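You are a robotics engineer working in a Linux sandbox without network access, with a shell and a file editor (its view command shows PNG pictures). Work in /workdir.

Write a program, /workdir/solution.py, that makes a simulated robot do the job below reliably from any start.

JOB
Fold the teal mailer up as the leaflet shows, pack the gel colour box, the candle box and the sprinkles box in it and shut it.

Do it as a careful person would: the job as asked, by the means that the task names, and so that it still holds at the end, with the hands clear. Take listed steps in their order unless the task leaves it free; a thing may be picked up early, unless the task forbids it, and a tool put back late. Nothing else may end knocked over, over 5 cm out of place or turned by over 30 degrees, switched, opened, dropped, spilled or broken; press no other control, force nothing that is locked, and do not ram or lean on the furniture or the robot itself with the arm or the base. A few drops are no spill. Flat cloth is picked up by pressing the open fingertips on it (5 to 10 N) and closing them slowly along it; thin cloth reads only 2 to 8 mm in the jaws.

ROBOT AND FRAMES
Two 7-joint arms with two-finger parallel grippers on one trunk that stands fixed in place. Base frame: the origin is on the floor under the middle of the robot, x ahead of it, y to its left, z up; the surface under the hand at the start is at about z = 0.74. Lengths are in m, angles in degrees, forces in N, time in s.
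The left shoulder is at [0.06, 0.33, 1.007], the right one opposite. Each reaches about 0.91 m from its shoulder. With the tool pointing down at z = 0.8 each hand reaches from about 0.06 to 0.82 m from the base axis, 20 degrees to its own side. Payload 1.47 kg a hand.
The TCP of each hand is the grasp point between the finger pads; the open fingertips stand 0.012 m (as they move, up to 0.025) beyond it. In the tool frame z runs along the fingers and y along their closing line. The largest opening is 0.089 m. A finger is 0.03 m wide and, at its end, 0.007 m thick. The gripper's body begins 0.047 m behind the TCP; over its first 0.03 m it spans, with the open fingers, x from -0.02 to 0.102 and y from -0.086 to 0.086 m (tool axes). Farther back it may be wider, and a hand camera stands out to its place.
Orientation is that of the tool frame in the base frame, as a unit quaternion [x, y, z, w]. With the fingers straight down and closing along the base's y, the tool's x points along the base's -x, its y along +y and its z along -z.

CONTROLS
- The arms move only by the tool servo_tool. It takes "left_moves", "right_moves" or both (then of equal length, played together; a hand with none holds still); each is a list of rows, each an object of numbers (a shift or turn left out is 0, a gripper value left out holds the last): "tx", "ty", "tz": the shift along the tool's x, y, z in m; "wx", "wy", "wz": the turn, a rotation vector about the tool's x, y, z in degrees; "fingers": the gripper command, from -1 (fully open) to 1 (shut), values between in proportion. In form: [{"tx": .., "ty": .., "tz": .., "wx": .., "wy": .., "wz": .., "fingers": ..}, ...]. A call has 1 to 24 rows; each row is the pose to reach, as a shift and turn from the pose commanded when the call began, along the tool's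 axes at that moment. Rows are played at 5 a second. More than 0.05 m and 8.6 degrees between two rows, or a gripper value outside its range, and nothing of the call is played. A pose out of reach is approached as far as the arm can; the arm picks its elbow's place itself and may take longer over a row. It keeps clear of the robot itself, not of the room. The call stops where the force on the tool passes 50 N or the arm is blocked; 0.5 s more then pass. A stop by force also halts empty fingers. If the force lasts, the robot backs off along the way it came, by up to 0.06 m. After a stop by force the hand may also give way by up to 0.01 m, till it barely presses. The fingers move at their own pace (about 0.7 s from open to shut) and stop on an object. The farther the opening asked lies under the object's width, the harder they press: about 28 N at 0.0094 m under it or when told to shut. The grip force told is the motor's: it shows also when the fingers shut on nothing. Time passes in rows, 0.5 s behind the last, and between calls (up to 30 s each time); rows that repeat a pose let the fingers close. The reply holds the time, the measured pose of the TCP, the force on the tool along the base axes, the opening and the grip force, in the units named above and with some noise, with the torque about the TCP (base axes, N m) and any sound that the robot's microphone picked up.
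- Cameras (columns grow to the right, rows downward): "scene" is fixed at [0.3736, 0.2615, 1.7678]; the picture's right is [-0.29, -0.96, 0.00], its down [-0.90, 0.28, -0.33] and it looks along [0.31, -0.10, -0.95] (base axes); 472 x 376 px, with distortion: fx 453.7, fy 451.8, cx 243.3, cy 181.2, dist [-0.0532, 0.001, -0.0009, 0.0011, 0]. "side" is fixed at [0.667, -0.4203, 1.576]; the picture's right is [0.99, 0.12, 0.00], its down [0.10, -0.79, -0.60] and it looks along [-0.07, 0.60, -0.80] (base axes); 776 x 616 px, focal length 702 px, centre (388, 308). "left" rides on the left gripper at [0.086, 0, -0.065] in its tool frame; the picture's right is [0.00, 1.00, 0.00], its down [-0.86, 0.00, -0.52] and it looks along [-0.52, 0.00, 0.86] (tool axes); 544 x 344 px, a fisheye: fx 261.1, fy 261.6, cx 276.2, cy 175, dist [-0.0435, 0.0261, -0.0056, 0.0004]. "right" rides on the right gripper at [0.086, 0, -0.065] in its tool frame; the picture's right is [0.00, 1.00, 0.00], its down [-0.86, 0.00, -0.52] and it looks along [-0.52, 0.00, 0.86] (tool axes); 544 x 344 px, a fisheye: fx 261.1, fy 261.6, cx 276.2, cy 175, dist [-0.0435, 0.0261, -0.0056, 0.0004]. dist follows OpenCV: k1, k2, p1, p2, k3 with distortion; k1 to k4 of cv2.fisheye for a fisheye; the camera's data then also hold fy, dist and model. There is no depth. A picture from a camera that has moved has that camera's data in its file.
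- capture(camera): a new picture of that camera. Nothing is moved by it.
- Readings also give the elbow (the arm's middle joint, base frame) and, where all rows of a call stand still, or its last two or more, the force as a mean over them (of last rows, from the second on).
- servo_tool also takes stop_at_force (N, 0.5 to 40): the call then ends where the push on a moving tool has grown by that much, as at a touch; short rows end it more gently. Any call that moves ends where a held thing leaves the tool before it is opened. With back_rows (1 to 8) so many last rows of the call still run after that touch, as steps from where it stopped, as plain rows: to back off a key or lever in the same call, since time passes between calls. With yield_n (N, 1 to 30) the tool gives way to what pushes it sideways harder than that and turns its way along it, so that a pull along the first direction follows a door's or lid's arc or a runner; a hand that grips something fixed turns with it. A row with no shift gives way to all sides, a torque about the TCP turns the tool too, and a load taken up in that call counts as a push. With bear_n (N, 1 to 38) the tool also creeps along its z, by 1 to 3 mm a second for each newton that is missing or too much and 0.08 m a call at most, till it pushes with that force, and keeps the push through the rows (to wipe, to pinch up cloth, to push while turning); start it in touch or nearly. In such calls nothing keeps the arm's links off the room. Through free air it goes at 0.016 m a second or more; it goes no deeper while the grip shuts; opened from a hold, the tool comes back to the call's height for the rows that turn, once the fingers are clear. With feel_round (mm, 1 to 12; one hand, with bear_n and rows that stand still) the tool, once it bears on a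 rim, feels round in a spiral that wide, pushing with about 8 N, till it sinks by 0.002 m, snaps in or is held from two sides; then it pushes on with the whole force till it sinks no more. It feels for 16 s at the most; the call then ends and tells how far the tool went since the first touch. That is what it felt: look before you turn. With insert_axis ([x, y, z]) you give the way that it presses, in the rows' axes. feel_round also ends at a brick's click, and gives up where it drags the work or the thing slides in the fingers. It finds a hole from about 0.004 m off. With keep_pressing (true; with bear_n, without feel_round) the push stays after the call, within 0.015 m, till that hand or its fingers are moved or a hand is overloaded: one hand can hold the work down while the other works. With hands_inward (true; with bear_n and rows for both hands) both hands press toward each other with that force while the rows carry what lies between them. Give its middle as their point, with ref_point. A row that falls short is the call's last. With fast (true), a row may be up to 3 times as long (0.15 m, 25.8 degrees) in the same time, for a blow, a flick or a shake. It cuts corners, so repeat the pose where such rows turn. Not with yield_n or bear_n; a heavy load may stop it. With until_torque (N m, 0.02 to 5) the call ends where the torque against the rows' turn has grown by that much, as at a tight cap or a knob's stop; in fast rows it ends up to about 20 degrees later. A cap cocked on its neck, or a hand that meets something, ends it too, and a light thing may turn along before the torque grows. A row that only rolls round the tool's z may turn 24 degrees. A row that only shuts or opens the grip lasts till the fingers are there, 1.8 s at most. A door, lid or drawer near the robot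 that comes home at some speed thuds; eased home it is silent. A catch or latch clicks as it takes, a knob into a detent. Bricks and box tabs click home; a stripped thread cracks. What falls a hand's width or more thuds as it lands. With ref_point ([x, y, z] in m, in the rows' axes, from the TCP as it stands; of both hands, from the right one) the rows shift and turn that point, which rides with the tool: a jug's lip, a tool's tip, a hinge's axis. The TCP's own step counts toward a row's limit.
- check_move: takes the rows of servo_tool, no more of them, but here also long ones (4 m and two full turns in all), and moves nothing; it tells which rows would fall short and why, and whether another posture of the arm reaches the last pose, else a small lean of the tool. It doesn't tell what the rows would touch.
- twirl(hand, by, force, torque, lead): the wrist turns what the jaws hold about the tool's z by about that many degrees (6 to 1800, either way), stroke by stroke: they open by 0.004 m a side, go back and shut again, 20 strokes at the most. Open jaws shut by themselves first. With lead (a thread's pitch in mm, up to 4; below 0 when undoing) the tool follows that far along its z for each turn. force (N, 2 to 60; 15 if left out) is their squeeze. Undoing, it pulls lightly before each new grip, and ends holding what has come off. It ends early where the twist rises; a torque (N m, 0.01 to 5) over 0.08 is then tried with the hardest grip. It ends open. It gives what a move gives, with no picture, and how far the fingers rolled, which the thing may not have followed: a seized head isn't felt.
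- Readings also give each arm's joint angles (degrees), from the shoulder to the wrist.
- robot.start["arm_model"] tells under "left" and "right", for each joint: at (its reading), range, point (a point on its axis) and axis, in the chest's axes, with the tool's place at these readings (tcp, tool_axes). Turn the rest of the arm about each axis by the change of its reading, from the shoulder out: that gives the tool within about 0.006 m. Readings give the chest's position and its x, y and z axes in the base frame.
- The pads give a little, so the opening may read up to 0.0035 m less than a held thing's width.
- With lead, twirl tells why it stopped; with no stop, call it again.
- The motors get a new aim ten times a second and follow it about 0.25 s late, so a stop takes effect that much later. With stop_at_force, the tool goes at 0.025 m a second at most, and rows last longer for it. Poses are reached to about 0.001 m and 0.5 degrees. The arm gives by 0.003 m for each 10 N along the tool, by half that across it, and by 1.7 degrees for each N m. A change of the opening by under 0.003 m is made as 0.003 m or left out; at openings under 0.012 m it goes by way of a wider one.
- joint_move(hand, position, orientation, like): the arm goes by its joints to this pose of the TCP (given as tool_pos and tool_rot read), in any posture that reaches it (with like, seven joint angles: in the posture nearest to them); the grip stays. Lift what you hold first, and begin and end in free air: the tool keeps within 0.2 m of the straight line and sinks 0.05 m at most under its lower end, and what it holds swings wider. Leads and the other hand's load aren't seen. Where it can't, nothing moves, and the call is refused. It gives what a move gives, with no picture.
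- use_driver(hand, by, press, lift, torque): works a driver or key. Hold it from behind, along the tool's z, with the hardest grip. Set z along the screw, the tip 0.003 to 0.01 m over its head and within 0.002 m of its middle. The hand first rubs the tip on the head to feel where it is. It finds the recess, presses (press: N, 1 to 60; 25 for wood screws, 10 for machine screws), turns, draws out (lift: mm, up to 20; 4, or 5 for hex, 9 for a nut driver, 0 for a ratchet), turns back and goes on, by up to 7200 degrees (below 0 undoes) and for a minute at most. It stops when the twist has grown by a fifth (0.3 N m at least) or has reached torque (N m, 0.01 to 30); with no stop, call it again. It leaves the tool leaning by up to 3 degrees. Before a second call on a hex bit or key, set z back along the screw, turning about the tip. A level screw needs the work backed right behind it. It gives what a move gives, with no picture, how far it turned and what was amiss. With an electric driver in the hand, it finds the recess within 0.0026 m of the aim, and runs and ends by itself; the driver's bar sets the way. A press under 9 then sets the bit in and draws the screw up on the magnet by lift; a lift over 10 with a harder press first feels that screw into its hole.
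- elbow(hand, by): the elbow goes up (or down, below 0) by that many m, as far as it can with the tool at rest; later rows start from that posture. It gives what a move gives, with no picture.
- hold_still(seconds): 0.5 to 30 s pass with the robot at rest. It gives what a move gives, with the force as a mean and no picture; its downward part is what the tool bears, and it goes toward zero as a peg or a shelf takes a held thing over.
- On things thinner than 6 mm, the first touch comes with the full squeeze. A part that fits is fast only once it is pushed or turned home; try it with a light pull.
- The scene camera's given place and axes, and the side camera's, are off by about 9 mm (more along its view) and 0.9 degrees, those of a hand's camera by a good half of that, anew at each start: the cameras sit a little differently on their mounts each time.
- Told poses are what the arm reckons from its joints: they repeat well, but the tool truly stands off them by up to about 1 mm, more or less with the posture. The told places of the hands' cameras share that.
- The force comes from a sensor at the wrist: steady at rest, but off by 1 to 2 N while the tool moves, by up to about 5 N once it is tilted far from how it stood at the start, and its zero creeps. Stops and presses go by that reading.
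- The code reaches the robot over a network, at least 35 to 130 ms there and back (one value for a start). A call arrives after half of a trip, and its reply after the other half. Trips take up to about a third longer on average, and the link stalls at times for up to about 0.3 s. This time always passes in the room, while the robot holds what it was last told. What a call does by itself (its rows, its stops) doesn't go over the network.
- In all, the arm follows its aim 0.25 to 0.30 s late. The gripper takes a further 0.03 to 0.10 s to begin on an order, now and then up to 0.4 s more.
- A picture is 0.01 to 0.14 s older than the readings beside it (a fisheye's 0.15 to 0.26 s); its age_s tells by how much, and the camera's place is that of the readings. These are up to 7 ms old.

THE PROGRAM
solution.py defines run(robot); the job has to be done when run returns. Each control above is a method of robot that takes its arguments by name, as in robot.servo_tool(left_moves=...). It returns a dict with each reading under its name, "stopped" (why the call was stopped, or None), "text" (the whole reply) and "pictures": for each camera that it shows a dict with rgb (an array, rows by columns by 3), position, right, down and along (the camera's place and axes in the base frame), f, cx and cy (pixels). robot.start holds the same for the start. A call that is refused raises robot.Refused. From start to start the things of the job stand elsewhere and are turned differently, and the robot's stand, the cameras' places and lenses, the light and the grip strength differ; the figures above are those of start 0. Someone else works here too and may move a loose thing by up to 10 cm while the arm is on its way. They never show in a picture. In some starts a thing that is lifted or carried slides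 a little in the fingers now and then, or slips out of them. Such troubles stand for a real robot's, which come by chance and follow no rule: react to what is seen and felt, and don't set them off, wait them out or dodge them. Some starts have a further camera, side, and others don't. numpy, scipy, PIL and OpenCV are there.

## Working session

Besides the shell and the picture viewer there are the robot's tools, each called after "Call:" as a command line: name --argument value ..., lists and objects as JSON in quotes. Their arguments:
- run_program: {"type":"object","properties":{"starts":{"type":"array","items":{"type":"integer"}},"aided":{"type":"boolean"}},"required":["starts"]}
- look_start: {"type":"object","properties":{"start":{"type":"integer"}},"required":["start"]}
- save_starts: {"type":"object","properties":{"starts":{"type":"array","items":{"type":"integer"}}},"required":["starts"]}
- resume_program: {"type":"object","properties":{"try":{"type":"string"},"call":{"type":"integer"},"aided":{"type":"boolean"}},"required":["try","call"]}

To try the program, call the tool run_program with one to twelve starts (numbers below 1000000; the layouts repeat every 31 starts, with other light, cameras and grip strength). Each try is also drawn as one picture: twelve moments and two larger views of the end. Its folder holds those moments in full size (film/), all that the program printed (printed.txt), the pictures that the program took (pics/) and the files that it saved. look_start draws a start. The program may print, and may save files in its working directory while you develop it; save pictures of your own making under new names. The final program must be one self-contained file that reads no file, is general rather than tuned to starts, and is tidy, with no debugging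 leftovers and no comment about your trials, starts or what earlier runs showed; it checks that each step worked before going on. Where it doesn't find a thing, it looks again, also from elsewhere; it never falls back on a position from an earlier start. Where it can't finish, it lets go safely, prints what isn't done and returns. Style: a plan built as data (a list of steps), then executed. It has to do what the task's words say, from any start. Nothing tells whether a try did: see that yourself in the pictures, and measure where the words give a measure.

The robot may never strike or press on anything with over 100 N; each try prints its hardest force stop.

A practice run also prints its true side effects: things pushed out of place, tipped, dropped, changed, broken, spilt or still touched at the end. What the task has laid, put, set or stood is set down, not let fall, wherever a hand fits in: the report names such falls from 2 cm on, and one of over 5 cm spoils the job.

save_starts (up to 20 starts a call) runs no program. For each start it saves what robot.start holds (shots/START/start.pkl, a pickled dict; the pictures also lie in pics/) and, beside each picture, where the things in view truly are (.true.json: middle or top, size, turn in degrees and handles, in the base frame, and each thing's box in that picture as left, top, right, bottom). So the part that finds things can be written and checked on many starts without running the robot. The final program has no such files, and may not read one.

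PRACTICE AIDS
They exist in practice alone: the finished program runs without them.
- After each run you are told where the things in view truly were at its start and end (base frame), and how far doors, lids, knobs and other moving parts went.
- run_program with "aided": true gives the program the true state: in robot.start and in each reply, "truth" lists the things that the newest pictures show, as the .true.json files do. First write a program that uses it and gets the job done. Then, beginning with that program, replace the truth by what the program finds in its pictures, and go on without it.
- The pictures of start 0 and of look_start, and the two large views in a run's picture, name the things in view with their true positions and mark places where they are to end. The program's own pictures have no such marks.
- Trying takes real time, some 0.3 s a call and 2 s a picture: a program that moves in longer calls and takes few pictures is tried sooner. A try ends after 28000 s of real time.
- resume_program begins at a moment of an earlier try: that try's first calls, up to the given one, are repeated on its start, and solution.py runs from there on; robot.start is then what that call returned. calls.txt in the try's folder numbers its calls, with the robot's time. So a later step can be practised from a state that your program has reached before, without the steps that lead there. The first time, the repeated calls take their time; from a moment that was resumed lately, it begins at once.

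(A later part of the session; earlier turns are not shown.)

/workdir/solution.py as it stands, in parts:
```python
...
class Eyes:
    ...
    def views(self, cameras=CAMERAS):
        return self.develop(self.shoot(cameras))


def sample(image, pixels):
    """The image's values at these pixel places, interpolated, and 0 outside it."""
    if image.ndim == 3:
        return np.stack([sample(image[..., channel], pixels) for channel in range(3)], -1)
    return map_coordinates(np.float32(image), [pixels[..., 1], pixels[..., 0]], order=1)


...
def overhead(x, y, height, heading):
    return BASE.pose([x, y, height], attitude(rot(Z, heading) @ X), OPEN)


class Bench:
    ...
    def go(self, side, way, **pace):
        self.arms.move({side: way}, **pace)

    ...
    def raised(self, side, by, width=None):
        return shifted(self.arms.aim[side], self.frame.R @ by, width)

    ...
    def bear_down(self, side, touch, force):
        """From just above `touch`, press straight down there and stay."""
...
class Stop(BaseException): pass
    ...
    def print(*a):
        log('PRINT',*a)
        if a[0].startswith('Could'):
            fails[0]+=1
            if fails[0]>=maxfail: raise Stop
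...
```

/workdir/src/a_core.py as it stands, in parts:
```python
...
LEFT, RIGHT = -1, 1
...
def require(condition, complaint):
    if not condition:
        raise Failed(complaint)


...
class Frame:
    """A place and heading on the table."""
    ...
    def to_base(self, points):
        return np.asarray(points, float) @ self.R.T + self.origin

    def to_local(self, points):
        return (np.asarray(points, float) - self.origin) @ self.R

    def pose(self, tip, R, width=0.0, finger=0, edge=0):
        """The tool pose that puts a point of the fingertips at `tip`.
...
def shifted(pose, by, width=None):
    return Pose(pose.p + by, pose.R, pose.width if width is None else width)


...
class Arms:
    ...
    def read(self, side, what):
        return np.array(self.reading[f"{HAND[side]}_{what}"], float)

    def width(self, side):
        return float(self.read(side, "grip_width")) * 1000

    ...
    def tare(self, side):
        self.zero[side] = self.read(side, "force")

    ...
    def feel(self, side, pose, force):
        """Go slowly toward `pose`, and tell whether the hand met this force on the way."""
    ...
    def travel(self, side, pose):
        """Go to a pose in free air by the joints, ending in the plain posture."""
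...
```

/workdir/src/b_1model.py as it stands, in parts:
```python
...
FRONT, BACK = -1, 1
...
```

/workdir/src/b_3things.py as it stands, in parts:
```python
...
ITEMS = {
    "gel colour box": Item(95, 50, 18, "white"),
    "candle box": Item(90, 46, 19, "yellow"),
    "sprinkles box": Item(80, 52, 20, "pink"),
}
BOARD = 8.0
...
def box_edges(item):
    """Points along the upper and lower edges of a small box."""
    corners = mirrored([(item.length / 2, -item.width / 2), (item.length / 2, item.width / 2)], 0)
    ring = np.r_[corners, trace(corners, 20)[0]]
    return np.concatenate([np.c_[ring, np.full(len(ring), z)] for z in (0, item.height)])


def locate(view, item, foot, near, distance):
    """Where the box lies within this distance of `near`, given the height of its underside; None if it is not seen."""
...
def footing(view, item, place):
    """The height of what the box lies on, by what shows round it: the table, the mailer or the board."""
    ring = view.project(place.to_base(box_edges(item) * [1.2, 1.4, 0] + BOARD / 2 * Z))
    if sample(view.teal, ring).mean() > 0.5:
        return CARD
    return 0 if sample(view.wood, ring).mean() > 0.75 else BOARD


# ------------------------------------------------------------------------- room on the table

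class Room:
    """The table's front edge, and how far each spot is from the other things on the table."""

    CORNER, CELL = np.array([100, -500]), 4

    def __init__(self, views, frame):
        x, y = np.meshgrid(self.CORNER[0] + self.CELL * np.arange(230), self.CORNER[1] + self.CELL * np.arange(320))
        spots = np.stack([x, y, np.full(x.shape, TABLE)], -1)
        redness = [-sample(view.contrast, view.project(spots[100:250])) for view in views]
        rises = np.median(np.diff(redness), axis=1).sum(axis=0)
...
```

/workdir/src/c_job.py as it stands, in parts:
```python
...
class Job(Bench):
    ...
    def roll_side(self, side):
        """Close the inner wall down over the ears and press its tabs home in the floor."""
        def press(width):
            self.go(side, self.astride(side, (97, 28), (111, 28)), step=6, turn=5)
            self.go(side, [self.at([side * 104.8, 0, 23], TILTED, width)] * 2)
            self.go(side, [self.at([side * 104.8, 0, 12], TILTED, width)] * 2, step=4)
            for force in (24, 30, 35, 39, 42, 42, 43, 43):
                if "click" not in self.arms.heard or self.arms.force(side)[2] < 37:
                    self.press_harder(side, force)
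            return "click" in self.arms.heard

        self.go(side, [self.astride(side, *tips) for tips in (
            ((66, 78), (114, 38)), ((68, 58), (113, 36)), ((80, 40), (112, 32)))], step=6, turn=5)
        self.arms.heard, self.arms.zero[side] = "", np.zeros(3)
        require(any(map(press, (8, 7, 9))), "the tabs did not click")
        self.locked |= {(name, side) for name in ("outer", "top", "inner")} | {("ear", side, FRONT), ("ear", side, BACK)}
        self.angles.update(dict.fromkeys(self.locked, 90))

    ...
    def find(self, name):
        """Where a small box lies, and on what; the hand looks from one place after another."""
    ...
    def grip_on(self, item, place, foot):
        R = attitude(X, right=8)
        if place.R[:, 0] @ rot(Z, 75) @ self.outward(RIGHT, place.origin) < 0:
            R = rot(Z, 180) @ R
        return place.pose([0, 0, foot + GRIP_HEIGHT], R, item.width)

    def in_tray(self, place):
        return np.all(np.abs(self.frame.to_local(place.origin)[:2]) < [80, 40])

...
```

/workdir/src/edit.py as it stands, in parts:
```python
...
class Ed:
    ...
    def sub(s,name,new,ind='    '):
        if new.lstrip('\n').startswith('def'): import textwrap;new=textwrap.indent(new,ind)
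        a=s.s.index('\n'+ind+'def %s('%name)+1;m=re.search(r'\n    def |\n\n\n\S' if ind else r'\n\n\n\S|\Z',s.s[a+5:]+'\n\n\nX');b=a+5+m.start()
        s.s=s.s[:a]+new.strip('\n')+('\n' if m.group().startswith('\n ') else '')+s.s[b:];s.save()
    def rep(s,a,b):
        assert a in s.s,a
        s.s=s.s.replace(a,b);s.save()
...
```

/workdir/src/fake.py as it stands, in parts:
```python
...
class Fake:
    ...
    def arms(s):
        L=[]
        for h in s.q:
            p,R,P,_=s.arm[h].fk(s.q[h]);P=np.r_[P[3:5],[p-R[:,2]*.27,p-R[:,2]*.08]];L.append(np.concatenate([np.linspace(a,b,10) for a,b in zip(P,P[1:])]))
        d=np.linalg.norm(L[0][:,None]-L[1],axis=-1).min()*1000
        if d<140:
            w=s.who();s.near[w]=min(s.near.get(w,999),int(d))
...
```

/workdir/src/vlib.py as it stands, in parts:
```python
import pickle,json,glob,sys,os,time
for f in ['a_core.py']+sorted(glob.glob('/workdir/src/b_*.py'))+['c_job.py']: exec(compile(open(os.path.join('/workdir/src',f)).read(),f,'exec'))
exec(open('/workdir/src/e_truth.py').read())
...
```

View /workdir/v/a.png

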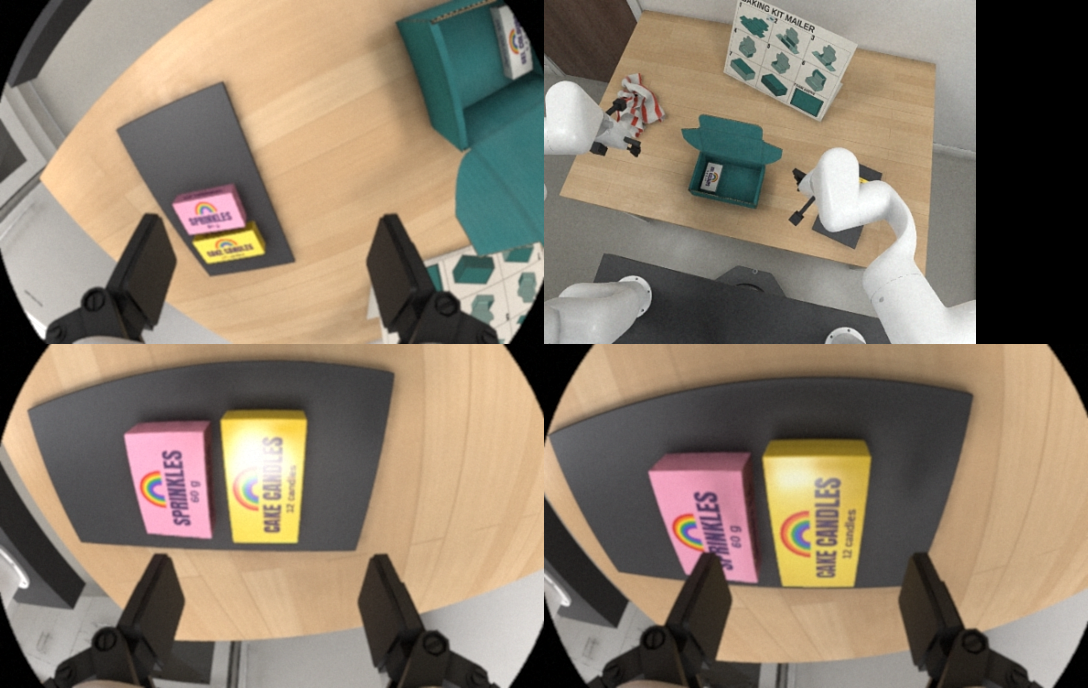

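```bash
cd /workdir/src; cat edit.py; grep -n "def trace" -A12 b_1model.py; cat > /tmp/p.py <<'E'
from edit import Ed
e=Ed('b_3things.py')
e.rep('''    return 0 if sample(view.wood, ring).mean() > 0.75 else BOARD
''','''    return 0 if sample(view.wood, ring).mean() > 0.75 else BOARD


def room_wanted(view, item, place, foot):
    """How far the box has to go across its width for a finger to fit between it and its neighbour."""
    for other in ITEMS.values():
        neighbour = other != item and locate(view, other, foot, place.origin, 130)
        if neighbour:
            along, across, _ = place.to_local(neighbour.to_base(box_edges(other))).T
            gap = np.abs(across[np.abs(along) < 25]).min(initial=np.inf) - item.width / 2
            if gap < 25:
                return np.sign(across.mean()) * (gap - 36)
    return 0
''')
e=Ed('c_job.py')
e.sub('pick','''def draw_clear(self, item, place, foot, shift):
    """Slide a box across its width with the fingertips on its top, and tell where it should then lie."""
    top = place.pose([0, 0, foot + item.height], place.R.T @ self.grip_on(item, place, foot).R, edge=1)
    self.go(RIGHT, [shifted(top, 20 * Z)] * 4)
    self.arms.tare(RIGHT)
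    self.bear_down(RIGHT, top, 7)
    end = shifted(self.arms.aim[RIGHT], shift * place.R[:, 1])
    self.go(RIGHT, [end, end, shifted(end, 25 * Z)], step=5)
    return Frame(*place.to_base(shift * Y)[:2], place.yaw)

def pick(self, name):
    item = ITEMS[name]
    place, foot = self.find(name)
    if self.in_tray(place):
        return
    for height in (70, 35, 35, 35, 35):
        self.go(RIGHT, shifted(self.grip_on(item, place, foot), height * Z, 80))
        (view,), expected = self.eyes.views(["right"]), place.origin
        place = locate(view, item, foot, expected, 150)
        require(place, f"the {name} is no longer where it was seen")
        foot = footing(view, item, place)
        shift = room_wanted(view, item, place, foot)
        if shift:
            place = self.draw_clear(item, place, foot, shift)
        elif height < 70 and np.linalg.norm(place.origin - expected) < 10:
            break
    grip = self.grip_on(item, place, foot)._replace(width=item.width + 20)
    self.go(RIGHT, [shifted(grip, 35 * Z), shifted(grip, 24 * Z)])
    require(not self.arms.feel(RIGHT, grip, 7), f"the fingers met something beside the {name}")
    self.go(RIGHT, [grip._replace(width=item.width - 12)] * 3)
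    require(abs(self.arms.width(RIGHT) - item.width) < 4, f"the fingers missed the {name}")
''')
e.rep('''        self.locked |= {(name, side) for name in ("outer", "top", "inner")} | {("ear", side, FRONT), ("ear", side, BACK)}
''','''        self.locked |= {("outer", side), ("top", side), ("inner", side), ("ear", side, FRONT), ("ear", side, BACK)}
''')
E
PYTHONPATH=. python3 /tmp/p.py; awk 'length>120' a_core.py b_*.py c_job.py; grep -n "def draw_clear" -A36 c_job.py
./mk ""; cat >> ../solution.py <<'E'
def crowd(job,name,gap):
    item=ITEMS[name]
    job.arms.travel(RIGHT,overhead(440,-140,190,150))
    place,foot=job.find(name)
    job.go(RIGHT, shifted(job.grip_on(item, place, foot), 70 * Z, 80))
    view,=job.eyes.views(['right']);place=locate(view,item,foot,place.origin,150);o=locate(view,ITEMS['sprinkles box'],foot,place.origin,150)
    d=place.to_local(o.origin)[1]
    job.draw_clear(item,place,foot,np.sign(d)*(abs(d)-item.width/2-26-gap))
def release(job):
    job.go(RIGHT,[job.raised(RIGHT,z*Z,job.arms.width(RIGHT)+10) for z in (0,0,60)])
PLAN=[PLAN[0]]+[('t',[(crowd,n,g),(Job.pick,n),(release,)]) for n,g in (('candle box',2),('gel colour box',10))]
E
```

```text
import re
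class Ed:
    def __init__(s,f): s.f='/workdir/src/'+f;s.s=open(s.f).read()
    def sub(s,name,new,ind='    '):
        if new.lstrip('\n').startswith('def'): import textwrap;new=textwrap.indent(new,ind)
        a=s.s.index('\n'+ind+'def %s('%name)+1;m=re.search(r'\n    def |\n\n\n\S' if ind else r'\n\n\n\S|\Z',s.s[a+5:]+'\n\n\nX');b=a+5+m.start()
        s.s=s.s[:a]+new.strip('\n')+('\n' if m.group().startswith('\n ') else '')+s.s[b:];s.save()
    def rep(s,a,b):
        assert a in s.s,a
        s.s=s.s.replace(a,b);s.save()
    def save(s): open(s.f,'w').write(s.s.rstrip('\n')+'\n')
58:def trace(outline, spacing):
59-    """Points along a closed outline, and the outline's direction at each."""
60-    points, ways = [], []
61-    for a, b in zip(outline, np.roll(outline, -1, axis=0)):
62-        count = int(np.linalg.norm(b - a) / spacing) + 1
63-        points += [a + (b - a) * (i + 0.5) / count for i in range(count)]
64-        ways += [unit(b - a)] * count
65-    return np.array(points), np.array(ways)
66-
67-
68-class Shape:
69-    """The edges of all panels, as points."""
70-
309:    def draw_clear(self, item, place, foot, shift):
310-        """Slide a box across its width with the fingertips on its top, and tell where it should then lie."""
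311-        top = place.pose([0, 0, foot + item.height], place.R.T @ self.grip_on(item, place, foot).R, edge=1)
312-        self.go(RIGHT, [shifted(top, 20 * Z)] * 4)
313-        self.arms.tare(RIGHT)
314-        self.bear_down(RIGHT, top, 7)
315-        end = shifted(self.arms.aim[RIGHT], shift * place.R[:, 1])
316-        self.go(RIGHT, [end, end, shifted(end, 25 * Z)], step=5)
317-        return Frame(*place.to_base(shift * Y)[:2], place.yaw)
318-
319-    def pick(self, name):
320-        item = ITEMS[name]
321-        place, foot = self.find(name)
322-        if self.in_tray(place):
323-            return
324-        for height in (70, 35, 35, 35, 35):
325-            self.go(RIGHT, shifted(self.grip_on(item, place, foot), height * Z, 80))
326-            (view,), expected = self.eyes.views(["right"]), place.origin
327-            place = locate(view, item, foot, expected, 150)
328-            require(place, f"the {name} is no longer where it was seen")
329-            foot = footing(view, item, place)
330-            shift = room_wanted(view, item, place, foot)
331-            if shift:
332-                place = self.draw_clear(item, place, foot, shift)
333-            elif height < 70 and np.linalg.norm(place.origin - expected) < 10:
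334-                break
335-        grip = self.grip_on(item, place, foot)._replace(width=item.width + 20)
336-        self.go(RIGHT, [shifted(grip, 35 * Z), shifted(grip, 24 * Z)])
337-        require(not self.arms.feel(RIGHT, grip, 7), f"the fingers met something beside the {name}")
338-        self.go(RIGHT, [grip._replace(width=item.width - 12)] * 3)
339-        require(abs(self.arms.width(RIGHT) - item.width) < 4, f"the fingers missed the {name}")
340-
341-    def put_in(self, name, x):
342-        """Set the box down in the tray, this far to the right of the middle."""
343-        item, opening = ITEMS[name], self.arms.aim[RIGHT].width
344-
345-        def over(x, y, z, turn=0):
```

Call:
run_program --starts '[81,0,45]' --aided true

```text
start 81: the program ran to its end; ended at 98 s after 63 calls; force stops 0; side effects: none; picture: runs/052_start81/film.png
truly, at the start (base frame, m): teal mailer middle [0.575, 0.068, 0.741], turned 22.0 degrees; gel colour box middle [0.417, -0.253, 0.757], turned 79.0 degrees; teal mailer inside top [0.573, 0.072, 0.743], turned 22.0 degrees; candle box middle [0.597, -0.293, 0.757], turned 80.0 degrees; sprinkles box middle [0.507, -0.273, 0.758], turned 73.0 degrees; teal mailer left back ear middle [0.412, 0.111, 0.741], turned to 0.0 degrees (shut 90.0, open 0.0); teal mailer left outer wall middle [0.442, 0.016, 0.741], turned to 0.0 degrees (shut 90.0, open 0.0); teal mailer back wall middle [0.537, 0.162, 0.741], turned to -0.0 degrees (shut 90.0, open 0.0); teal mailer left lid wing middle [0.387, 0.209, 0.741], turned to 0.0 degrees (shut 90.0, open 0.0); teal mailer left wall top middle [0.407, 0.002, 0.741], turned to 0.0 degrees (shut 90.0, open 0.0); teal mailer left inner wall middle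 [0.373, -0.012, 0.741], turned to 0.0 degrees (shut 90.0, open 0.0); teal mailer lid middle [0.501, 0.253, 0.741], turned to 0.0 degrees (shut 90.0, open 0.0); black slate board middle [0.507, -0.273, 0.744], turned 77.0 degrees; teal mailer left front ear middle [0.486, -0.074, 0.741], turned to -0.0 degrees (shut 90.0, open 0.0); teal mailer front wall middle [0.611, -0.025, 0.741], turned to 0.0 degrees (shut 90.0, open 0.0); teal mailer tuck flap middle [0.466, 0.342, 0.741], turned to -0.0 degrees (shut 90.0, open 0.0)
truly, at the end (base frame, m): teal mailer middle [0.575, 0.068, 0.741], turned 22.0 degrees; gel colour box middle [0.421, -0.254, 0.757], turned 76.0 degrees; teal mailer inside top [0.573, 0.072, 0.743], turned 22.0 degrees; candle box middle [0.584, -0.294, 0.757], turned 79.0 degrees; sprinkles box middle [0.507, -0.273, 0.758], turned 74.0 degrees; black slate board middle [0.507, -0.273, 0.744], turned 77.0 degrees; teal mailer left front ear middle [0.486, -0.074, 0.741], turned to -0.0 degrees (shut 90.0, open 0.0); teal mailer left inner wall middle [0.373, -0.012, 0.741], turned to 0.0 degrees (shut 90.0, open 0.0); teal mailer left wall top middle [0.407, 0.002, 0.741], turned to 0.0 degrees (shut 90.0, open 0.0); teal mailer tuck flap middle [0.466, 0.342, 0.741], turned to -0.0 degrees (shut 90.0, open 0.0); teal mailer left outer wall middle [0.442, 0.016, 0.741], turned to 0.0 degrees (shut 90.0, open 0.0); teal mailer front wall middle [0.611, -0.025, 0.741], turned to 0.0 degrees (shut 90.0, open 0.0); teal mailer lid middle [0.501, 0.253, 0.741], turned to 0.0 degrees (shut 90.0, open 0.0); teal mailer left lid wing middle [0.387, 0.209, 0.741], turned to 0.0 degrees (shut 90.0, open 0.0); teal mailer right lid wing middle [0.615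, 0.3, 0.741], turned to 0.0 degrees (shut 90.0, open 0.0); teal mailer left back ear middle [0.412, 0.111, 0.741], turned to 0.0 degrees (shut 90.0, open 0.0)
truly, parts that move: teal mailer left back ear turns from 90 (shut) to 0 (open) degrees: 0 at the start, 0 to 0 on the way, 0 at the end; teal mailer left outer wall turns from 90 (shut) to 0 (open) degrees: 0 at the start, 0 to 0 on the way, 0 at the end; teal mailer back wall turns from 90 (shut) to 0 (open) degrees: -0 at the start, -0 to -0 on the way, -0 at the end; teal mailer left lid wing turns from 90 (shut) to 0 (open) degrees: 0 at the start, 0 to 0 on the way, 0 at the end; teal mailer left wall top turns from 90 (shut) to 0 (open) degrees: 0 at the start, 0 to 0 on the way, 0 at the end; teal mailer left inner wall turns from 90 (shut) to 0 (open) degrees: 0 at the start, 0 to 0 on the way, 0 at the end; teal mailer lid turns from 90 (shut) to 0 (open) degrees: 0 at the start, 0 to 0 on the way, 0 at the end; teal mailer left front ear turns from 90 (shut) to 0 (open) degrees: -0 at the start, -0 to -0 on the way, -0 at the end

start 0: the program ran to its end; ended at 106 s after 68 calls; force stops 0; side effects: none; picture: runs/052_start0/film.png
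truly, at the start (base frame, m): teal mailer middle [0.576, 0.279, 0.741], turned -99.0 degrees; gel colour box middle [0.674, -0.097, 0.757], turned -100.0 degrees; teal mailer inside top [0.58, 0.278, 0.743], turned -99.0 degrees; candle box middle [0.494, -0.058, 0.757], turned -99.0 degrees; sprinkles box middle [0.584, -0.077, 0.758], turned -106.0 degrees; teal mailer right front ear middle [0.458, 0.16, 0.741], turned to -0.0 degrees (shut 90.0, open 0.0); teal mailer front wall middle [0.477, 0.293, 0.741], turned to 0.0 degrees (shut 90.0, open 0.0); teal mailer right outer wall middle [0.555, 0.138, 0.741], turned to 0.0 degrees (shut 90.0, open 0.0); teal mailer right wall top middle [0.549, 0.101, 0.741], turned to 0.0 degrees (shut 90.0, open 0.0); teal mailer right inner wall middle [0.544, 0.064, 0.741], turned to 0.0 degrees (shut 90.0, open 0.0); teal mailer left front ear middle [0.498, 0.427, 0.741], turned to -0.0 degrees (shut 90.0, open 0.0); black slate board middle [0.584, -0.077, 0.744], turned -102.0 degrees; teal mailer right back ear middle [0.654, 0.13, 0.741], turned to 0.0 degrees (shut 90.0, open 0.0); teal mailer back wall middle [0.675, 0.264, 0.741], turned to -0.0 degrees (shut 90.0, open 0.0); teal mailer left outer wall middle [0.597, 0.42, 0.741], turned to 0.0 degrees (shut 90.0, open 0.0); teal mailer left wall top middle [0.602, 0.456, 0.741], turned to 0.0 degrees (shut 90.0, open 0.0)
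truly, at the end (base frame, m): teal mailer middle [0.576, 0.279, 0.741], turned -99.0 degrees; gel colour box middle [0.7, -0.098, 0.757], turned -102.0 degrees; teal mailer inside top [0.58, 0.278, 0.743], turned -99.0 degrees; candle box middle [0.505, -0.064, 0.757], turned -106.0 degrees; sprinkles box middle [0.587, -0.078, 0.758], turned -103.0 degrees; black slate board middle [0.585, -0.077, 0.744], turned -102.0 degrees; teal mailer right inner wall middle [0.544, 0.064, 0.741], turned to 0.0 degrees (shut 90.0, open 0.0); teal mailer right lid wing middle [0.756, 0.128, 0.741], turned to 0.0 degrees (shut 90.0, open 0.0); teal mailer right back ear middle [0.654, 0.13, 0.741], turned to 0.0 degrees (shut 90.0, open 0.0); teal mailer right wall top middle [0.549, 0.101, 0.741], turned to 0.0 degrees (shut 90.0, open 0.0); teal mailer left front ear middle [0.498, 0.427, 0.741], turned to -0.0 degrees (shut 90.0, open 0.0); teal mailer right outer wall middle [0.555, 0.138, 0.741], turned to 0.0 degrees (shut 90.0, open 0.0); teal mailer front wall middle [0.477, 0.293, 0.741], turned to 0.0 degrees (shut 90.0, open 0.0); teal mailer left outer wall middle [0.597, 0.42, 0.741], turned to 0.0 degrees (shut 90.0, open 0.0); teal mailer left wall top middle [0.602, 0.456, 0.741], turned to 0.0 degrees (shut 90.0, open 0.0); teal mailer left inner wall middle [0.608, 0.493, 0.741], turned to 0.0 degrees (shut 90.0, open 0.0)
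truly, parts that move: teal mailer right front ear turns from 90 (shut) to 0 (open) degrees: -0 at the start, -0 to -0 on the way, -0 at the end; teal mailer front wall turns from 90 (shut) to 0 (open) degrees: 0 at the start, 0 to 0 on the way, 0 at the end; teal mailer right outer wall turns from 90 (shut) to 0 (open) degrees: 0 at the start, 0 to 0 on the way, 0 at the end; teal mailer right wall top turns from 90 (shut) to 0 (open) degrees: 0 at the start, 0 to 0 on the way, 0 at the end; teal mailer right inner wall turns from 90 (shut) to 0 (open) degrees: 0 at the start, 0 to 0 on the way, 0 at the end; teal mailer left front ear turns from 90 (shut) to 0 (open) degrees: -0 at the start, -0 to -0 on the way, -0 at the end; teal mailer right back ear turns from 90 (shut) to 0 (open) degrees: 0 at the start, 0 to 0 on the way, 0 at the end; teal mailer back wall turns from 90 (shut) to 0 (open) degrees: -0 at the start, -0 to -0 on the way, -0 at the end

start 45: the program ran to its end; ended at 88 s after 63 calls; force stops 0; side effects: none; picture: runs/052_start45/film.png
truly, at the start (base frame, m): teal mailer middle [0.506, 0.13, 0.741], turned -87.0 degrees; gel colour box middle [0.45, -0.386, 0.757], turned 148.0 degrees; teal mailer inside top [0.51, 0.13, 0.743], turned -87.0 degrees; candle box middle [0.552, -0.233, 0.757], turned 149.0 degrees; sprinkles box middle [0.501, -0.31, 0.758], turned 142.0 degrees; teal mailer right front ear middle [0.415, -0.011, 0.741], turned to -0.0 degrees (shut 90.0, open 0.0); teal mailer front wall middle [0.406, 0.124, 0.741], turned to 0.0 degrees (shut 90.0, open 0.0); black slate board middle [0.501, -0.31, 0.744], turned 146.0 degrees; teal mailer right outer wall middle [0.515, -0.012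, 0.741], turned to 0.0 degrees (shut 90.0, open 0.0); teal mailer right inner wall middle [0.519, -0.086, 0.741], turned to 0.0 degrees (shut 90.0, open 0.0); teal mailer right wall top middle [0.517, -0.049, 0.741], turned to 0.0 degrees (shut 90.0, open 0.0); teal mailer left front ear middle [0.399, 0.259, 0.741], turned to -0.0 degrees (shut 90.0, open 0.0); teal mailer right back ear middle [0.613, 0.001, 0.741], turned to 0.0 degrees (shut 90.0, open 0.0); teal mailer back wall middle [0.607, 0.136, 0.741], turned to -0.0 degrees (shut 90.0, open 0.0); teal mailer left outer wall middle [0.498, 0.272, 0.741], turned to 0.0 degrees (shut 90.0, open 0.0); teal mailer left wall top middle [0.495, 0.31, 0.741], turned to 0.0 degrees (shut 90.0, open 0.0)
truly, at the end (base frame, m): teal mailer middle [0.506, 0.13, 0.741], turned -87.0 degrees; gel colour box middle [0.435, -0.406, 0.757], turned 148.0 degrees; teal mailer inside top [0.51, 0.13, 0.743], turned -87.0 degrees; candle box middle [0.53, -0.268, 0.757], turned 156.0 degrees; sprinkles box middle [0.492, -0.339, 0.758], turned 143.0 degrees; black slate board middle [0.501, -0.31, 0.744], turned 146.0 degrees; teal mailer left inner wall middle [0.493, 0.346, 0.741], turned to 0.0 degrees (shut 90.0, open 0.0); teal mailer left wall top middle [0.495, 0.31, 0.741], turned to 0.0 degrees (shut 90.0, open 0.0); teal mailer left front ear middle [0.399, 0.259, 0.741], turned to -0.0 degrees (shut 90.0, open 0.0); teal mailer left outer wall middle [0.498, 0.272, 0.741], turned to 0.0 degrees (shut 90.0, open 0.0); teal mailer right inner wall middle [0.519, -0.086, 0.741], turned to 0.0 degrees (shut 90.0, open 0.0); teal mailer left back ear middle [0.597, 0.271, 0.741], turned to 0.0 degrees (shut 90.0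, open 0.0); teal mailer right wall top middle [0.517, -0.049, 0.741], turned to 0.0 degrees (shut 90.0, open 0.0); teal mailer front wall middle [0.406, 0.124, 0.741], turned to 0.0 degrees (shut 90.0, open 0.0); tea towel middle [0.685, 0.547, 0.762], its own corners [[0.803, 0.567, 0.741], [0.676, 0.621, 0.741], [0.618, 0.48, 0.741], [0.644, 0.436, 0.741]], 22% lying open; teal mailer right front ear middle [0.415, -0.011, 0.741], turned to -0.0 degrees (shut 90.0, open 0.0)
truly, parts that move: teal mailer right front ear turns from 90 (shut) to 0 (open) degrees: -0 at the start, -0 to -0 on the way, -0 at the end; teal mailer front wall turns from 90 (shut) to 0 (open) degrees: 0 at the start, 0 to 0 on the way, 0 at the end; teal mailer right outer wall turns from 90 (shut) to 0 (open) degrees: 0 at the start, 0 to 0 on the way, 0 at the end; teal mailer right inner wall turns from 90 (shut) to 0 (open) degrees: 0 at the start, 0 to 0 on the way, 0 at the end; teal mailer right wall top turns from 90 (shut) to 0 (open) degrees: 0 at the start, 0 to 0 on the way, 0 at the end; teal mailer left front ear turns from 90 (shut) to 0 (open) degrees: -0 at the start, -0 to -0 on the way, -0 at the end; teal mailer right back ear turns from 90 (shut) to 0 (open) degrees: 0 at the start, 0 to 0 on the way, 0 at the end; teal mailer back wall turns from 90 (shut) to 0 (open) degrees: -0 at the start, -0 to -0 on the way, -0 at the end
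```

```bash
cd /workdir/runs; for s in 81 0 45; do echo $s; sed -n '/== 1.0/,$p' 052_start$s/log.txt | grep -E 'can=|gel=|PRINT|==|bear_down|press_h' | cut -c1-140; done
```

```text
81
== 1.0 crowd candle box 2 #15 t18 | 
#23 t38 bear_down:2   L 0,0,0 R -2,0,7
#24 t41 draw_clear:7  can=556,-288,756/76/0 spr=508,-272,758/74/0 L 0,0,0 R 0,0,0
== 1.1 pick candle box #24 t41 | 
#31 t51 bear_down:2   L 0,0,0 R -2,0,7
#32 t54 draw_clear:7  can=584,-294,756/79/0 L 0,0,0 R 0,0,0
#37 t60 pick:19  can=584,-294,758/79/0 L 0,0,0 R 0,0,0
== 1.2 release #37 t60 | 
#38 t62 release:1  can=584,-294,756/79/0 L 0,0,0 R 0,0,0
== 2.0 crowd gel colour box 10 #38 t62 | 
#46 t72 bear_down:2   L 0,0,0 R -2,0,8
#47 t76 draw_clear:7  gel=448,-258,756/79/0 L 0,0,0 R 0,0,0
== 2.1 pick gel colour box #47 t76 | 
#54 t85 bear_down:2   L 0,0,0 R -3,0,9
#55 t86 press_harder:3   L 0,0,0 R 0,0,6
#56 t89 draw_clear:7  gel=422,-254,756/76/0 L 0,0,0 R 0,0,0
#61 t96 pick:19  gel=420,-254,756/76/0 L 0,0,0 R 0,0,0
== 2.2 release #61 t96 | 
PRINT The mailer is folded, packed and shut.
== end 
0
== 1.0 crowd candle box 2 #15 t18 | 
#23 t38 bear_down:2   L 0,0,0 R 1,-1,7
#24 t42 draw_clear:7  can=532,-64,756/-93/0 spr=588,-78,758/-103/0 L 0,0,0 R 0,-1,0
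== 1.1 pick candle box #24 t42 | 
#31 t52 bear_down:2   L 0,0,1 R 1,-2,7
#32 t55 draw_clear:7  can=504,-64,756/-106/0 L 0,0,1 R 0,-1,0
== 1.2 release #37 t62 | 
== 2.0 crowd gel colour box 10 #38 t64 | 
#46 t76 bear_down:2   L 0,0,1 R 2,-3,9
#47 t77 press_harder:3   L 0,0,1 R 1,-1,8
#48 t80 draw_clear:7  gel=644,-92,756/-102/0 L 0,0,1 R 0,-1,0
== 2.1 pick gel colour box #48 t80 | 
#54 t88 draw_clear:3  gel=676,-92,756/-102/0 L 0,0,0 R 0,-1,0
#55 t90 bear_down:2  gel=678,-92,756/-102/0 L -1,0,0 R 0,-1,0
#56 t91 press_harder:3   L -1,0,0 R 1,0,2
#57 t92 press_harder:3   L 0,0,1 R 0,0,6
#58 t94 press_harder:3  gel=676,-92,756/-102/0 L -1,0,0 R 0,-1,7
#59 t97 draw_clear:7  gel=700,-98,756/-102/0 L -1,0,0 R 0,-1,0
== 2.2 release #66 t105 | 
PRINT The mailer is folded, packed and shut.
== end 
45
== 1.0 crowd candle box 2 #15 t18 | 
#23 t36 bear_down:2   L 0,0,0 R 0,0,7
#24 t40 draw_clear:7  can=530,-268,756/156/0 spr=492,-340,758/143/0 L 0,0,0 R 0,0,0
== 1.1 pick candle box #24 t40 | 
== 1.2 release #34 t50 | 
== 2.0 crowd gel colour box 10 #35 t52 | 
#43 t61 bear_down:2   L 0,0,0 R 0,1,5
#44 t63 press_harder:3   L 0,0,0 R -1,-1,8
#45 t65 draw_clear:7  gel=450,-384,756/148/0 L 0,0,0 R 0,0,0
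== 2.1 pick gel colour box #45 t65 | 
#52 t73 bear_down:2   L 0,0,0 R 0,-1,8
#53 t74 press_harder:3   L 0,0,0 R 0,-1,9
#54 t76 press_harder:3   L 0,0,0 R 0,1,5
#55 t77 press_harder:3   L 0,0,0 R 0,-1,8
#56 t80 draw_clear:7  gel=436,-406,756/148/0 L 0,0,0 R 0,0,0
== 2.2 release #61 t86 | 
PRINT The mailer is folded, packed and shut.
== end 
```

```bash
cd /workdir/src; ./mk ""; timeout 500 python3 fake.py 0 19 2>&1 | tail; cat a_core.py b_*.py c_job.py > ../solution.py; python3 -c "
import ast;s=open('/workdir/solution.py').read();ast.parse(s);print(len(s.splitlines()))"; grep -n -i -E "truth|open\(|pickle|start [0-9]|trial|debug" ../solution.py; cp ../solution.py /workdir/final_v1.py
```

```text
0 t 588  485,315,-97 535,310,-103 555,140,-97 450,230,-90 480,150,-90 
 call 98 pull_walls_up5 ('l', 0, [-16, 12, 12, 144, -5, 17, 177])
19 t 574  485,245,-93 535,210,-103 555,120,-97 480,130,-90 {'take_handle1': 109}
1436
```

Call:
run_program --starts '[1000,1001,1002,1003,1004,1005,1006,1007,1008,1009,1010,1011]'

```text
start 1000: the program ran to its end; ended at 436 s after 258 calls; force stops 0; side effects: none; picture: runs/053_start1000/film.png
truly, at the start (base frame, m): teal mailer middle [0.562, 0.147, 0.741], turned -19.0 degrees; gel colour box middle [0.422, -0.238, 0.757], turned 86.0 degrees; teal mailer inside top [0.564, 0.151, 0.743], turned -19.0 degrees; candle box middle [0.605, -0.258, 0.757], turned 87.0 degrees; sprinkles box middle [0.513, -0.248, 0.758], turned 80.0 degrees; teal mailer left outer wall middle [0.428, 0.194, 0.741], turned to 0.0 degrees (shut 90.0, open 0.0); teal mailer left wall top middle [0.392, 0.206, 0.741], turned to 0.0 degrees (shut 90.0, open 0.0); teal mailer left inner wall middle [0.358, 0.218, 0.741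], turned to 0.0 degrees (shut 90.0, open 0.0); teal mailer left front ear middle [0.403, 0.097, 0.741], turned to -0.0 degrees (shut 90.0, open 0.0); teal mailer left back ear middle [0.467, 0.285, 0.741], turned to 0.0 degrees (shut 90.0, open 0.0); black slate board middle [0.513, -0.248, 0.744], turned 84.0 degrees; teal mailer front wall middle [0.53, 0.053, 0.741], turned to 0.0 degrees (shut 90.0, open 0.0); teal mailer back wall middle [0.595, 0.243, 0.741], turned to -0.0 degrees (shut 90.0, open 0.0); teal mailer left lid wing middle [0.512, 0.377, 0.741], turned to 0.0 degrees (shut 90.0, open 0.0); teal mailer lid middle [0.627, 0.336, 0.741], turned to 0.0 degrees (shut 90.0, open 0.0); teal mailer right outer wall middle [0.697, 0.101, 0.741], turned to 0.0 degrees (shut 90.0, open 0.0)
truly, at the end (base frame, m): teal mailer middle [0.57, 0.026, 0.795], turned 172.0 degrees; gel colour box middle [0.422, -0.238, 0.757], turned 86.0 degrees; teal mailer inside top [0.569, 0.022, 0.793], turned 172.0 degrees; candle box middle [0.605, -0.258, 0.757], turned 87.0 degrees; sprinkles box middle [0.513, -0.248, 0.758], turned 80.0 degrees; teal mailer right inner wall middle [0.444, -0.015, 0.837], turned to 72.7 degrees (shut 90.0, open 0.0); teal mailer right front ear middle [0.463, 0.036, 0.851], turned to 86.8 degrees (shut 90.0, open 0.0); teal mailer right wall top middle [0.415, 0.001, 0.828], turned to 36.0 degrees (shut 90.0, open 0.0); teal mailer right outer wall middle [0.439, 0.022, 0.81], turned to 52.0 degrees (shut 90.0, open 0.0); teal mailer right back ear middle [0.455, -0.022, 0.778], turned to 86.1 degrees (shut 90.0, open 0.0); teal mailer front wall middle [0.572, 0.041, 0.873], turned to 80.5 degrees (shut 90.0, open 0.0); teal mailer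 right lid wing middle [0.425, -0.127, 0.764], turned to -0.5 degrees (shut 90.0, open 0.0); teal mailer lid middle [0.546, -0.143, 0.764], turned to -10.3 degrees (shut 90.0, open 0.0); teal mailer back wall middle [0.56, -0.046, 0.75], turned to 68.5 degrees (shut 90.0, open 0.0); tea towel middle [0.685, 0.597, 0.762], its own corners [[0.803, 0.617, 0.741], [0.676, 0.671, 0.741], [0.618, 0.53, 0.741], [0.644, 0.487, 0.741]], 22% lying open; teal mailer left front ear middle [0.674, 0.006, 0.852], turned to 87.4 degrees (shut 90.0, open 0.0)
truly, parts that move: teal mailer left outer wall turns from 90 (shut) to 0 (open) degrees: 0 at the start, -0.4 to 7.4 on the way, 1.6 at the end; teal mailer left wall top turns from 90 (shut) to 0 (open) degrees: 0 at the start, -2.6 to 13.9 on the way, 1 at the end; teal mailer left inner wall turns from 90 (shut) to 0 (open) degrees: 0 at the start, 0 to 75.3 on the way, 19.6 at the end; teal mailer left front ear turns from 90 (shut) to 0 (open) degrees: -0 at the start, -0.9 to 155.1 on the way, 87.4 at the end; teal mailer left back ear turns from 90 (shut) to 0 (open) degrees: 0 at the start, -0.9 to 158.1 on the way, 88.6 at the end; teal mailer front wall turns from 90 (shut) to 0 (open) degrees: 0 at the start, 0 to 134.6 on the way, 80.5 at the end; teal mailer back wall turns from 90 (shut) to 0 (open) degrees: -0 at the start, -1.6 to 124.6 on the way, 68.5 at the end; teal mailer left lid wing turns from 90 (shut) to 0 (open) degrees: 0 at the start, 0 to 0.1 on the way, 0 at the end
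Could not lock the right side wall: the tabs did not click
Could not lock the right side wall: the mailer does not look as it should
Could not lock the right side wall: the mailer does not look as it should
Not done: lock the right side wall; lock the left side wall; set the tray in place; pack the gel colour box; pack the candle box; pack the sprinkles box; fold the flap and the right wing; fold the left wing; shut the lid

start 1001: the program ran to its end; ended at 783 s after 506 calls; force stops 0; side effects: none; picture: runs/053_start1001/film.png
truly, at the start (base frame, m): teal mailer middle [0.578, 0.257, 0.741], turned -79.0 degrees; gel colour box middle [0.604, -0.089, 0.757], turned -87.0 degrees; teal mailer inside top [0.582, 0.258, 0.743], turned -79.0 degrees; candle box middle [0.42, -0.091, 0.757], turned -86.0 degrees; sprinkles box middle [0.512, -0.09, 0.758], turned -93.0 degrees; teal mailer front wall middle [0.479, 0.238, 0.741], turned to 0.0 degrees (shut 90.0, open 0.0); teal mailer left front ear middle [0.455, 0.371, 0.741], turned to -0.0 degrees (shut 90.0, open 0.0); teal mailer right front ear middle [0.506, 0.106, 0.741], turned to -0.0 degrees (shut 90.0, open 0.0); teal mailer left outer wall middle [0.551, 0.397, 0.741], turned to 0.0 degrees (shut 90.0, open 0.0); teal mailer right outer wall middle [0.605, 0.117, 0.741], turned to 0.0 degrees (shut 90.0, open 0.0); teal mailer left wall top middle [0.544, 0.434, 0.741], turned to 0.0 degrees (shut 90.0, open 0.0); teal mailer back wall middle [0.677, 0.276, 0.741], turned to -0.0 degrees (shut 90.0, open 0.0); black slate board middle [0.512, -0.09, 0.744], turned -89.0 degrees; teal mailer right wall top middle [0.612, 0.08, 0.741], turned to 0.0 degrees (shut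 90.0, open 0.0); teal mailer left inner wall middle [0.537, 0.47, 0.741], turned to 0.0 degrees (shut 90.0, open 0.0); teal mailer left back ear middle [0.65, 0.408, 0.741], turned to 0.0 degrees (shut 90.0, open 0.0)
truly, at the end (base frame, m): teal mailer middle [0.48, 0.133, 0.741], turned -90.0 degrees; gel colour box middle [0.475, 0.191, 0.752], turned 0.0 degrees; teal mailer inside top [0.484, 0.133, 0.743], turned -90.0 degrees; candle box middle [0.477, 0.069, 0.752], turned 1.0 degrees; sprinkles box middle [0.477, 0.13, 0.753], turned 0.0 degrees; teal mailer left wall top middle [0.48, 0.238, 0.81], turned to 88.6 degrees (shut 90.0, open 0.0); teal mailer left outer wall middle [0.48, 0.241, 0.776], turned to 89.6 degrees (shut 90.0, open 0.0); teal mailer left inner wall middle [0.48, 0.234, 0.776], turned to 90.8 degrees (shut 90.0, open 0.0); teal mailer left lid wing middle [0.48, 0.23, 0.782], turned to 90.4 degrees (shut 90.0, open 0.0); teal mailer left back ear middle [0.516, 0.238, 0.774], turned to 89.6 degrees (shut 90.0, open 0.0); teal mailer left front ear middle [0.443, 0.238, 0.775], turned to 89.6 degrees (shut 90.0, open 0.0); teal mailer lid middle [0.481, 0.133, 0.807], turned to 90.8 degrees (shut 90.0, open 0.0); teal mailer back wall middle [0.546, 0.133, 0.776], turned to 91.1 degrees (shut 90.0, open 0.0); teal mailer tuck flap middle [0.416, 0.133, 0.774], turned to 88.8 degrees (shut 90.0, open 0.0); teal mailer front wall middle [0.413, 0.133, 0.775], turned to 89.2 degrees (shut 90.0, open 0.0); black slate board middle [0.512, -0.09, 0.744], turned -89.0 degrees
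truly, parts that move: teal mailer front wall turns from 90 (shut) to 0 (open) degrees: 0 at the start, 0 to 135.2 on the way, 89.2 at the end; teal mailer left front ear turns from 90 (shut) to 0 (open) degrees: -0 at the start, -1.8 to 156.9 on the way, 89.6 at the end; teal mailer right front ear turns from 90 (shut) to 0 (open) degrees: -0 at the start, -1.8 to 159.4 on the way, 89.6 at the end; teal mailer left outer wall turns from 90 (shut) to 0 (open) degrees: 0 at the start, 0 to 90.4 on the way, 89.6 at the end; teal mailer right outer wall turns from 90 (shut) to 0 (open) degrees: 0 at the start, -0.5 to 90.4 on the way, 89.8 at the end; teal mailer left wall top turns from 90 (shut) to 0 (open) degrees: 0 at the start, -0.8 to 90.3 on the way, 88.6 at the end; teal mailer back wall turns from 90 (shut) to 0 (open) degrees: -0 at the start, -1.6 to 122.1 on the way, 91.1 at the end; teal mailer right wall top turns from 90 (shut) to 0 (open) degrees: 0 at the start, 0 to 80.2 on the way, 75.1 at the end
Could not pack the sprinkles box: stopped in row 7 (right hand): the held thing left the tool; the commanded pose is now the measured one
Could not pack the sprinkles box: stopped in row 5 (right hand): the held thing left the tool; the commanded pose is now the measured one
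The mailer is folded, packed and shut.

start 1002: the program ran to its end; ended at 677 s after 422 calls; force stops 0; side effects: none; picture: runs/053_start1002/film.png
truly, at the start (base frame, m): teal mailer middle [0.487, 0.076, 0.741], turned -71.0 degrees; gel colour box middle [0.608, -0.291, 0.757], turned -88.0 degrees; teal mailer inside top [0.491, 0.078, 0.743], turned -71.0 degrees; candle box middle [0.424, -0.291, 0.757], turned -87.0 degrees; sprinkles box middle [0.516, -0.291, 0.758], turned -94.0 degrees; teal mailer front wall middle [0.392, 0.044, 0.741], turned to 0.0 degrees (shut 90.0, open 0.0); teal mailer left outer wall middle [0.441, 0.211, 0.741], turned to 0.0 degrees (shut 90.0, open 0.0); teal mailer left front ear middle [0.349, 0.172, 0.741], turned to -0.0 degrees (shut 90.0, open 0.0); teal mailer back wall middle [0.582, 0.109, 0.741], turned to -0.0 degrees (shut 90.0, open 0.0); teal mailer left wall top middle [0.429, 0.247, 0.741], turned to 0.0 degrees (shut 90.0, open 0.0); teal mailer left back ear middle [0.537, 0.236, 0.741], turned to 0.0 degrees (shut 90.0, open 0.0); teal mailer right outer wall middle [0.533, -0.058, 0.741], turned to 0.0 degrees (shut 90.0, open 0.0); teal mailer right front ear middle [0.437, -0.083, 0.741], turned to -0.0 degrees (shut 90.0, open 0.0); teal mailer left inner wall middle [0.417, 0.281, 0.741], turned to 0.0 degrees (shut 90.0, open 0.0); black slate board middle [0.516, -0.291, 0.744], turned -90.0 degrees; teal mailer right back ear middle [0.625, -0.019, 0.741], turned to 0.0 degrees (shut 90.0, open 0.0)
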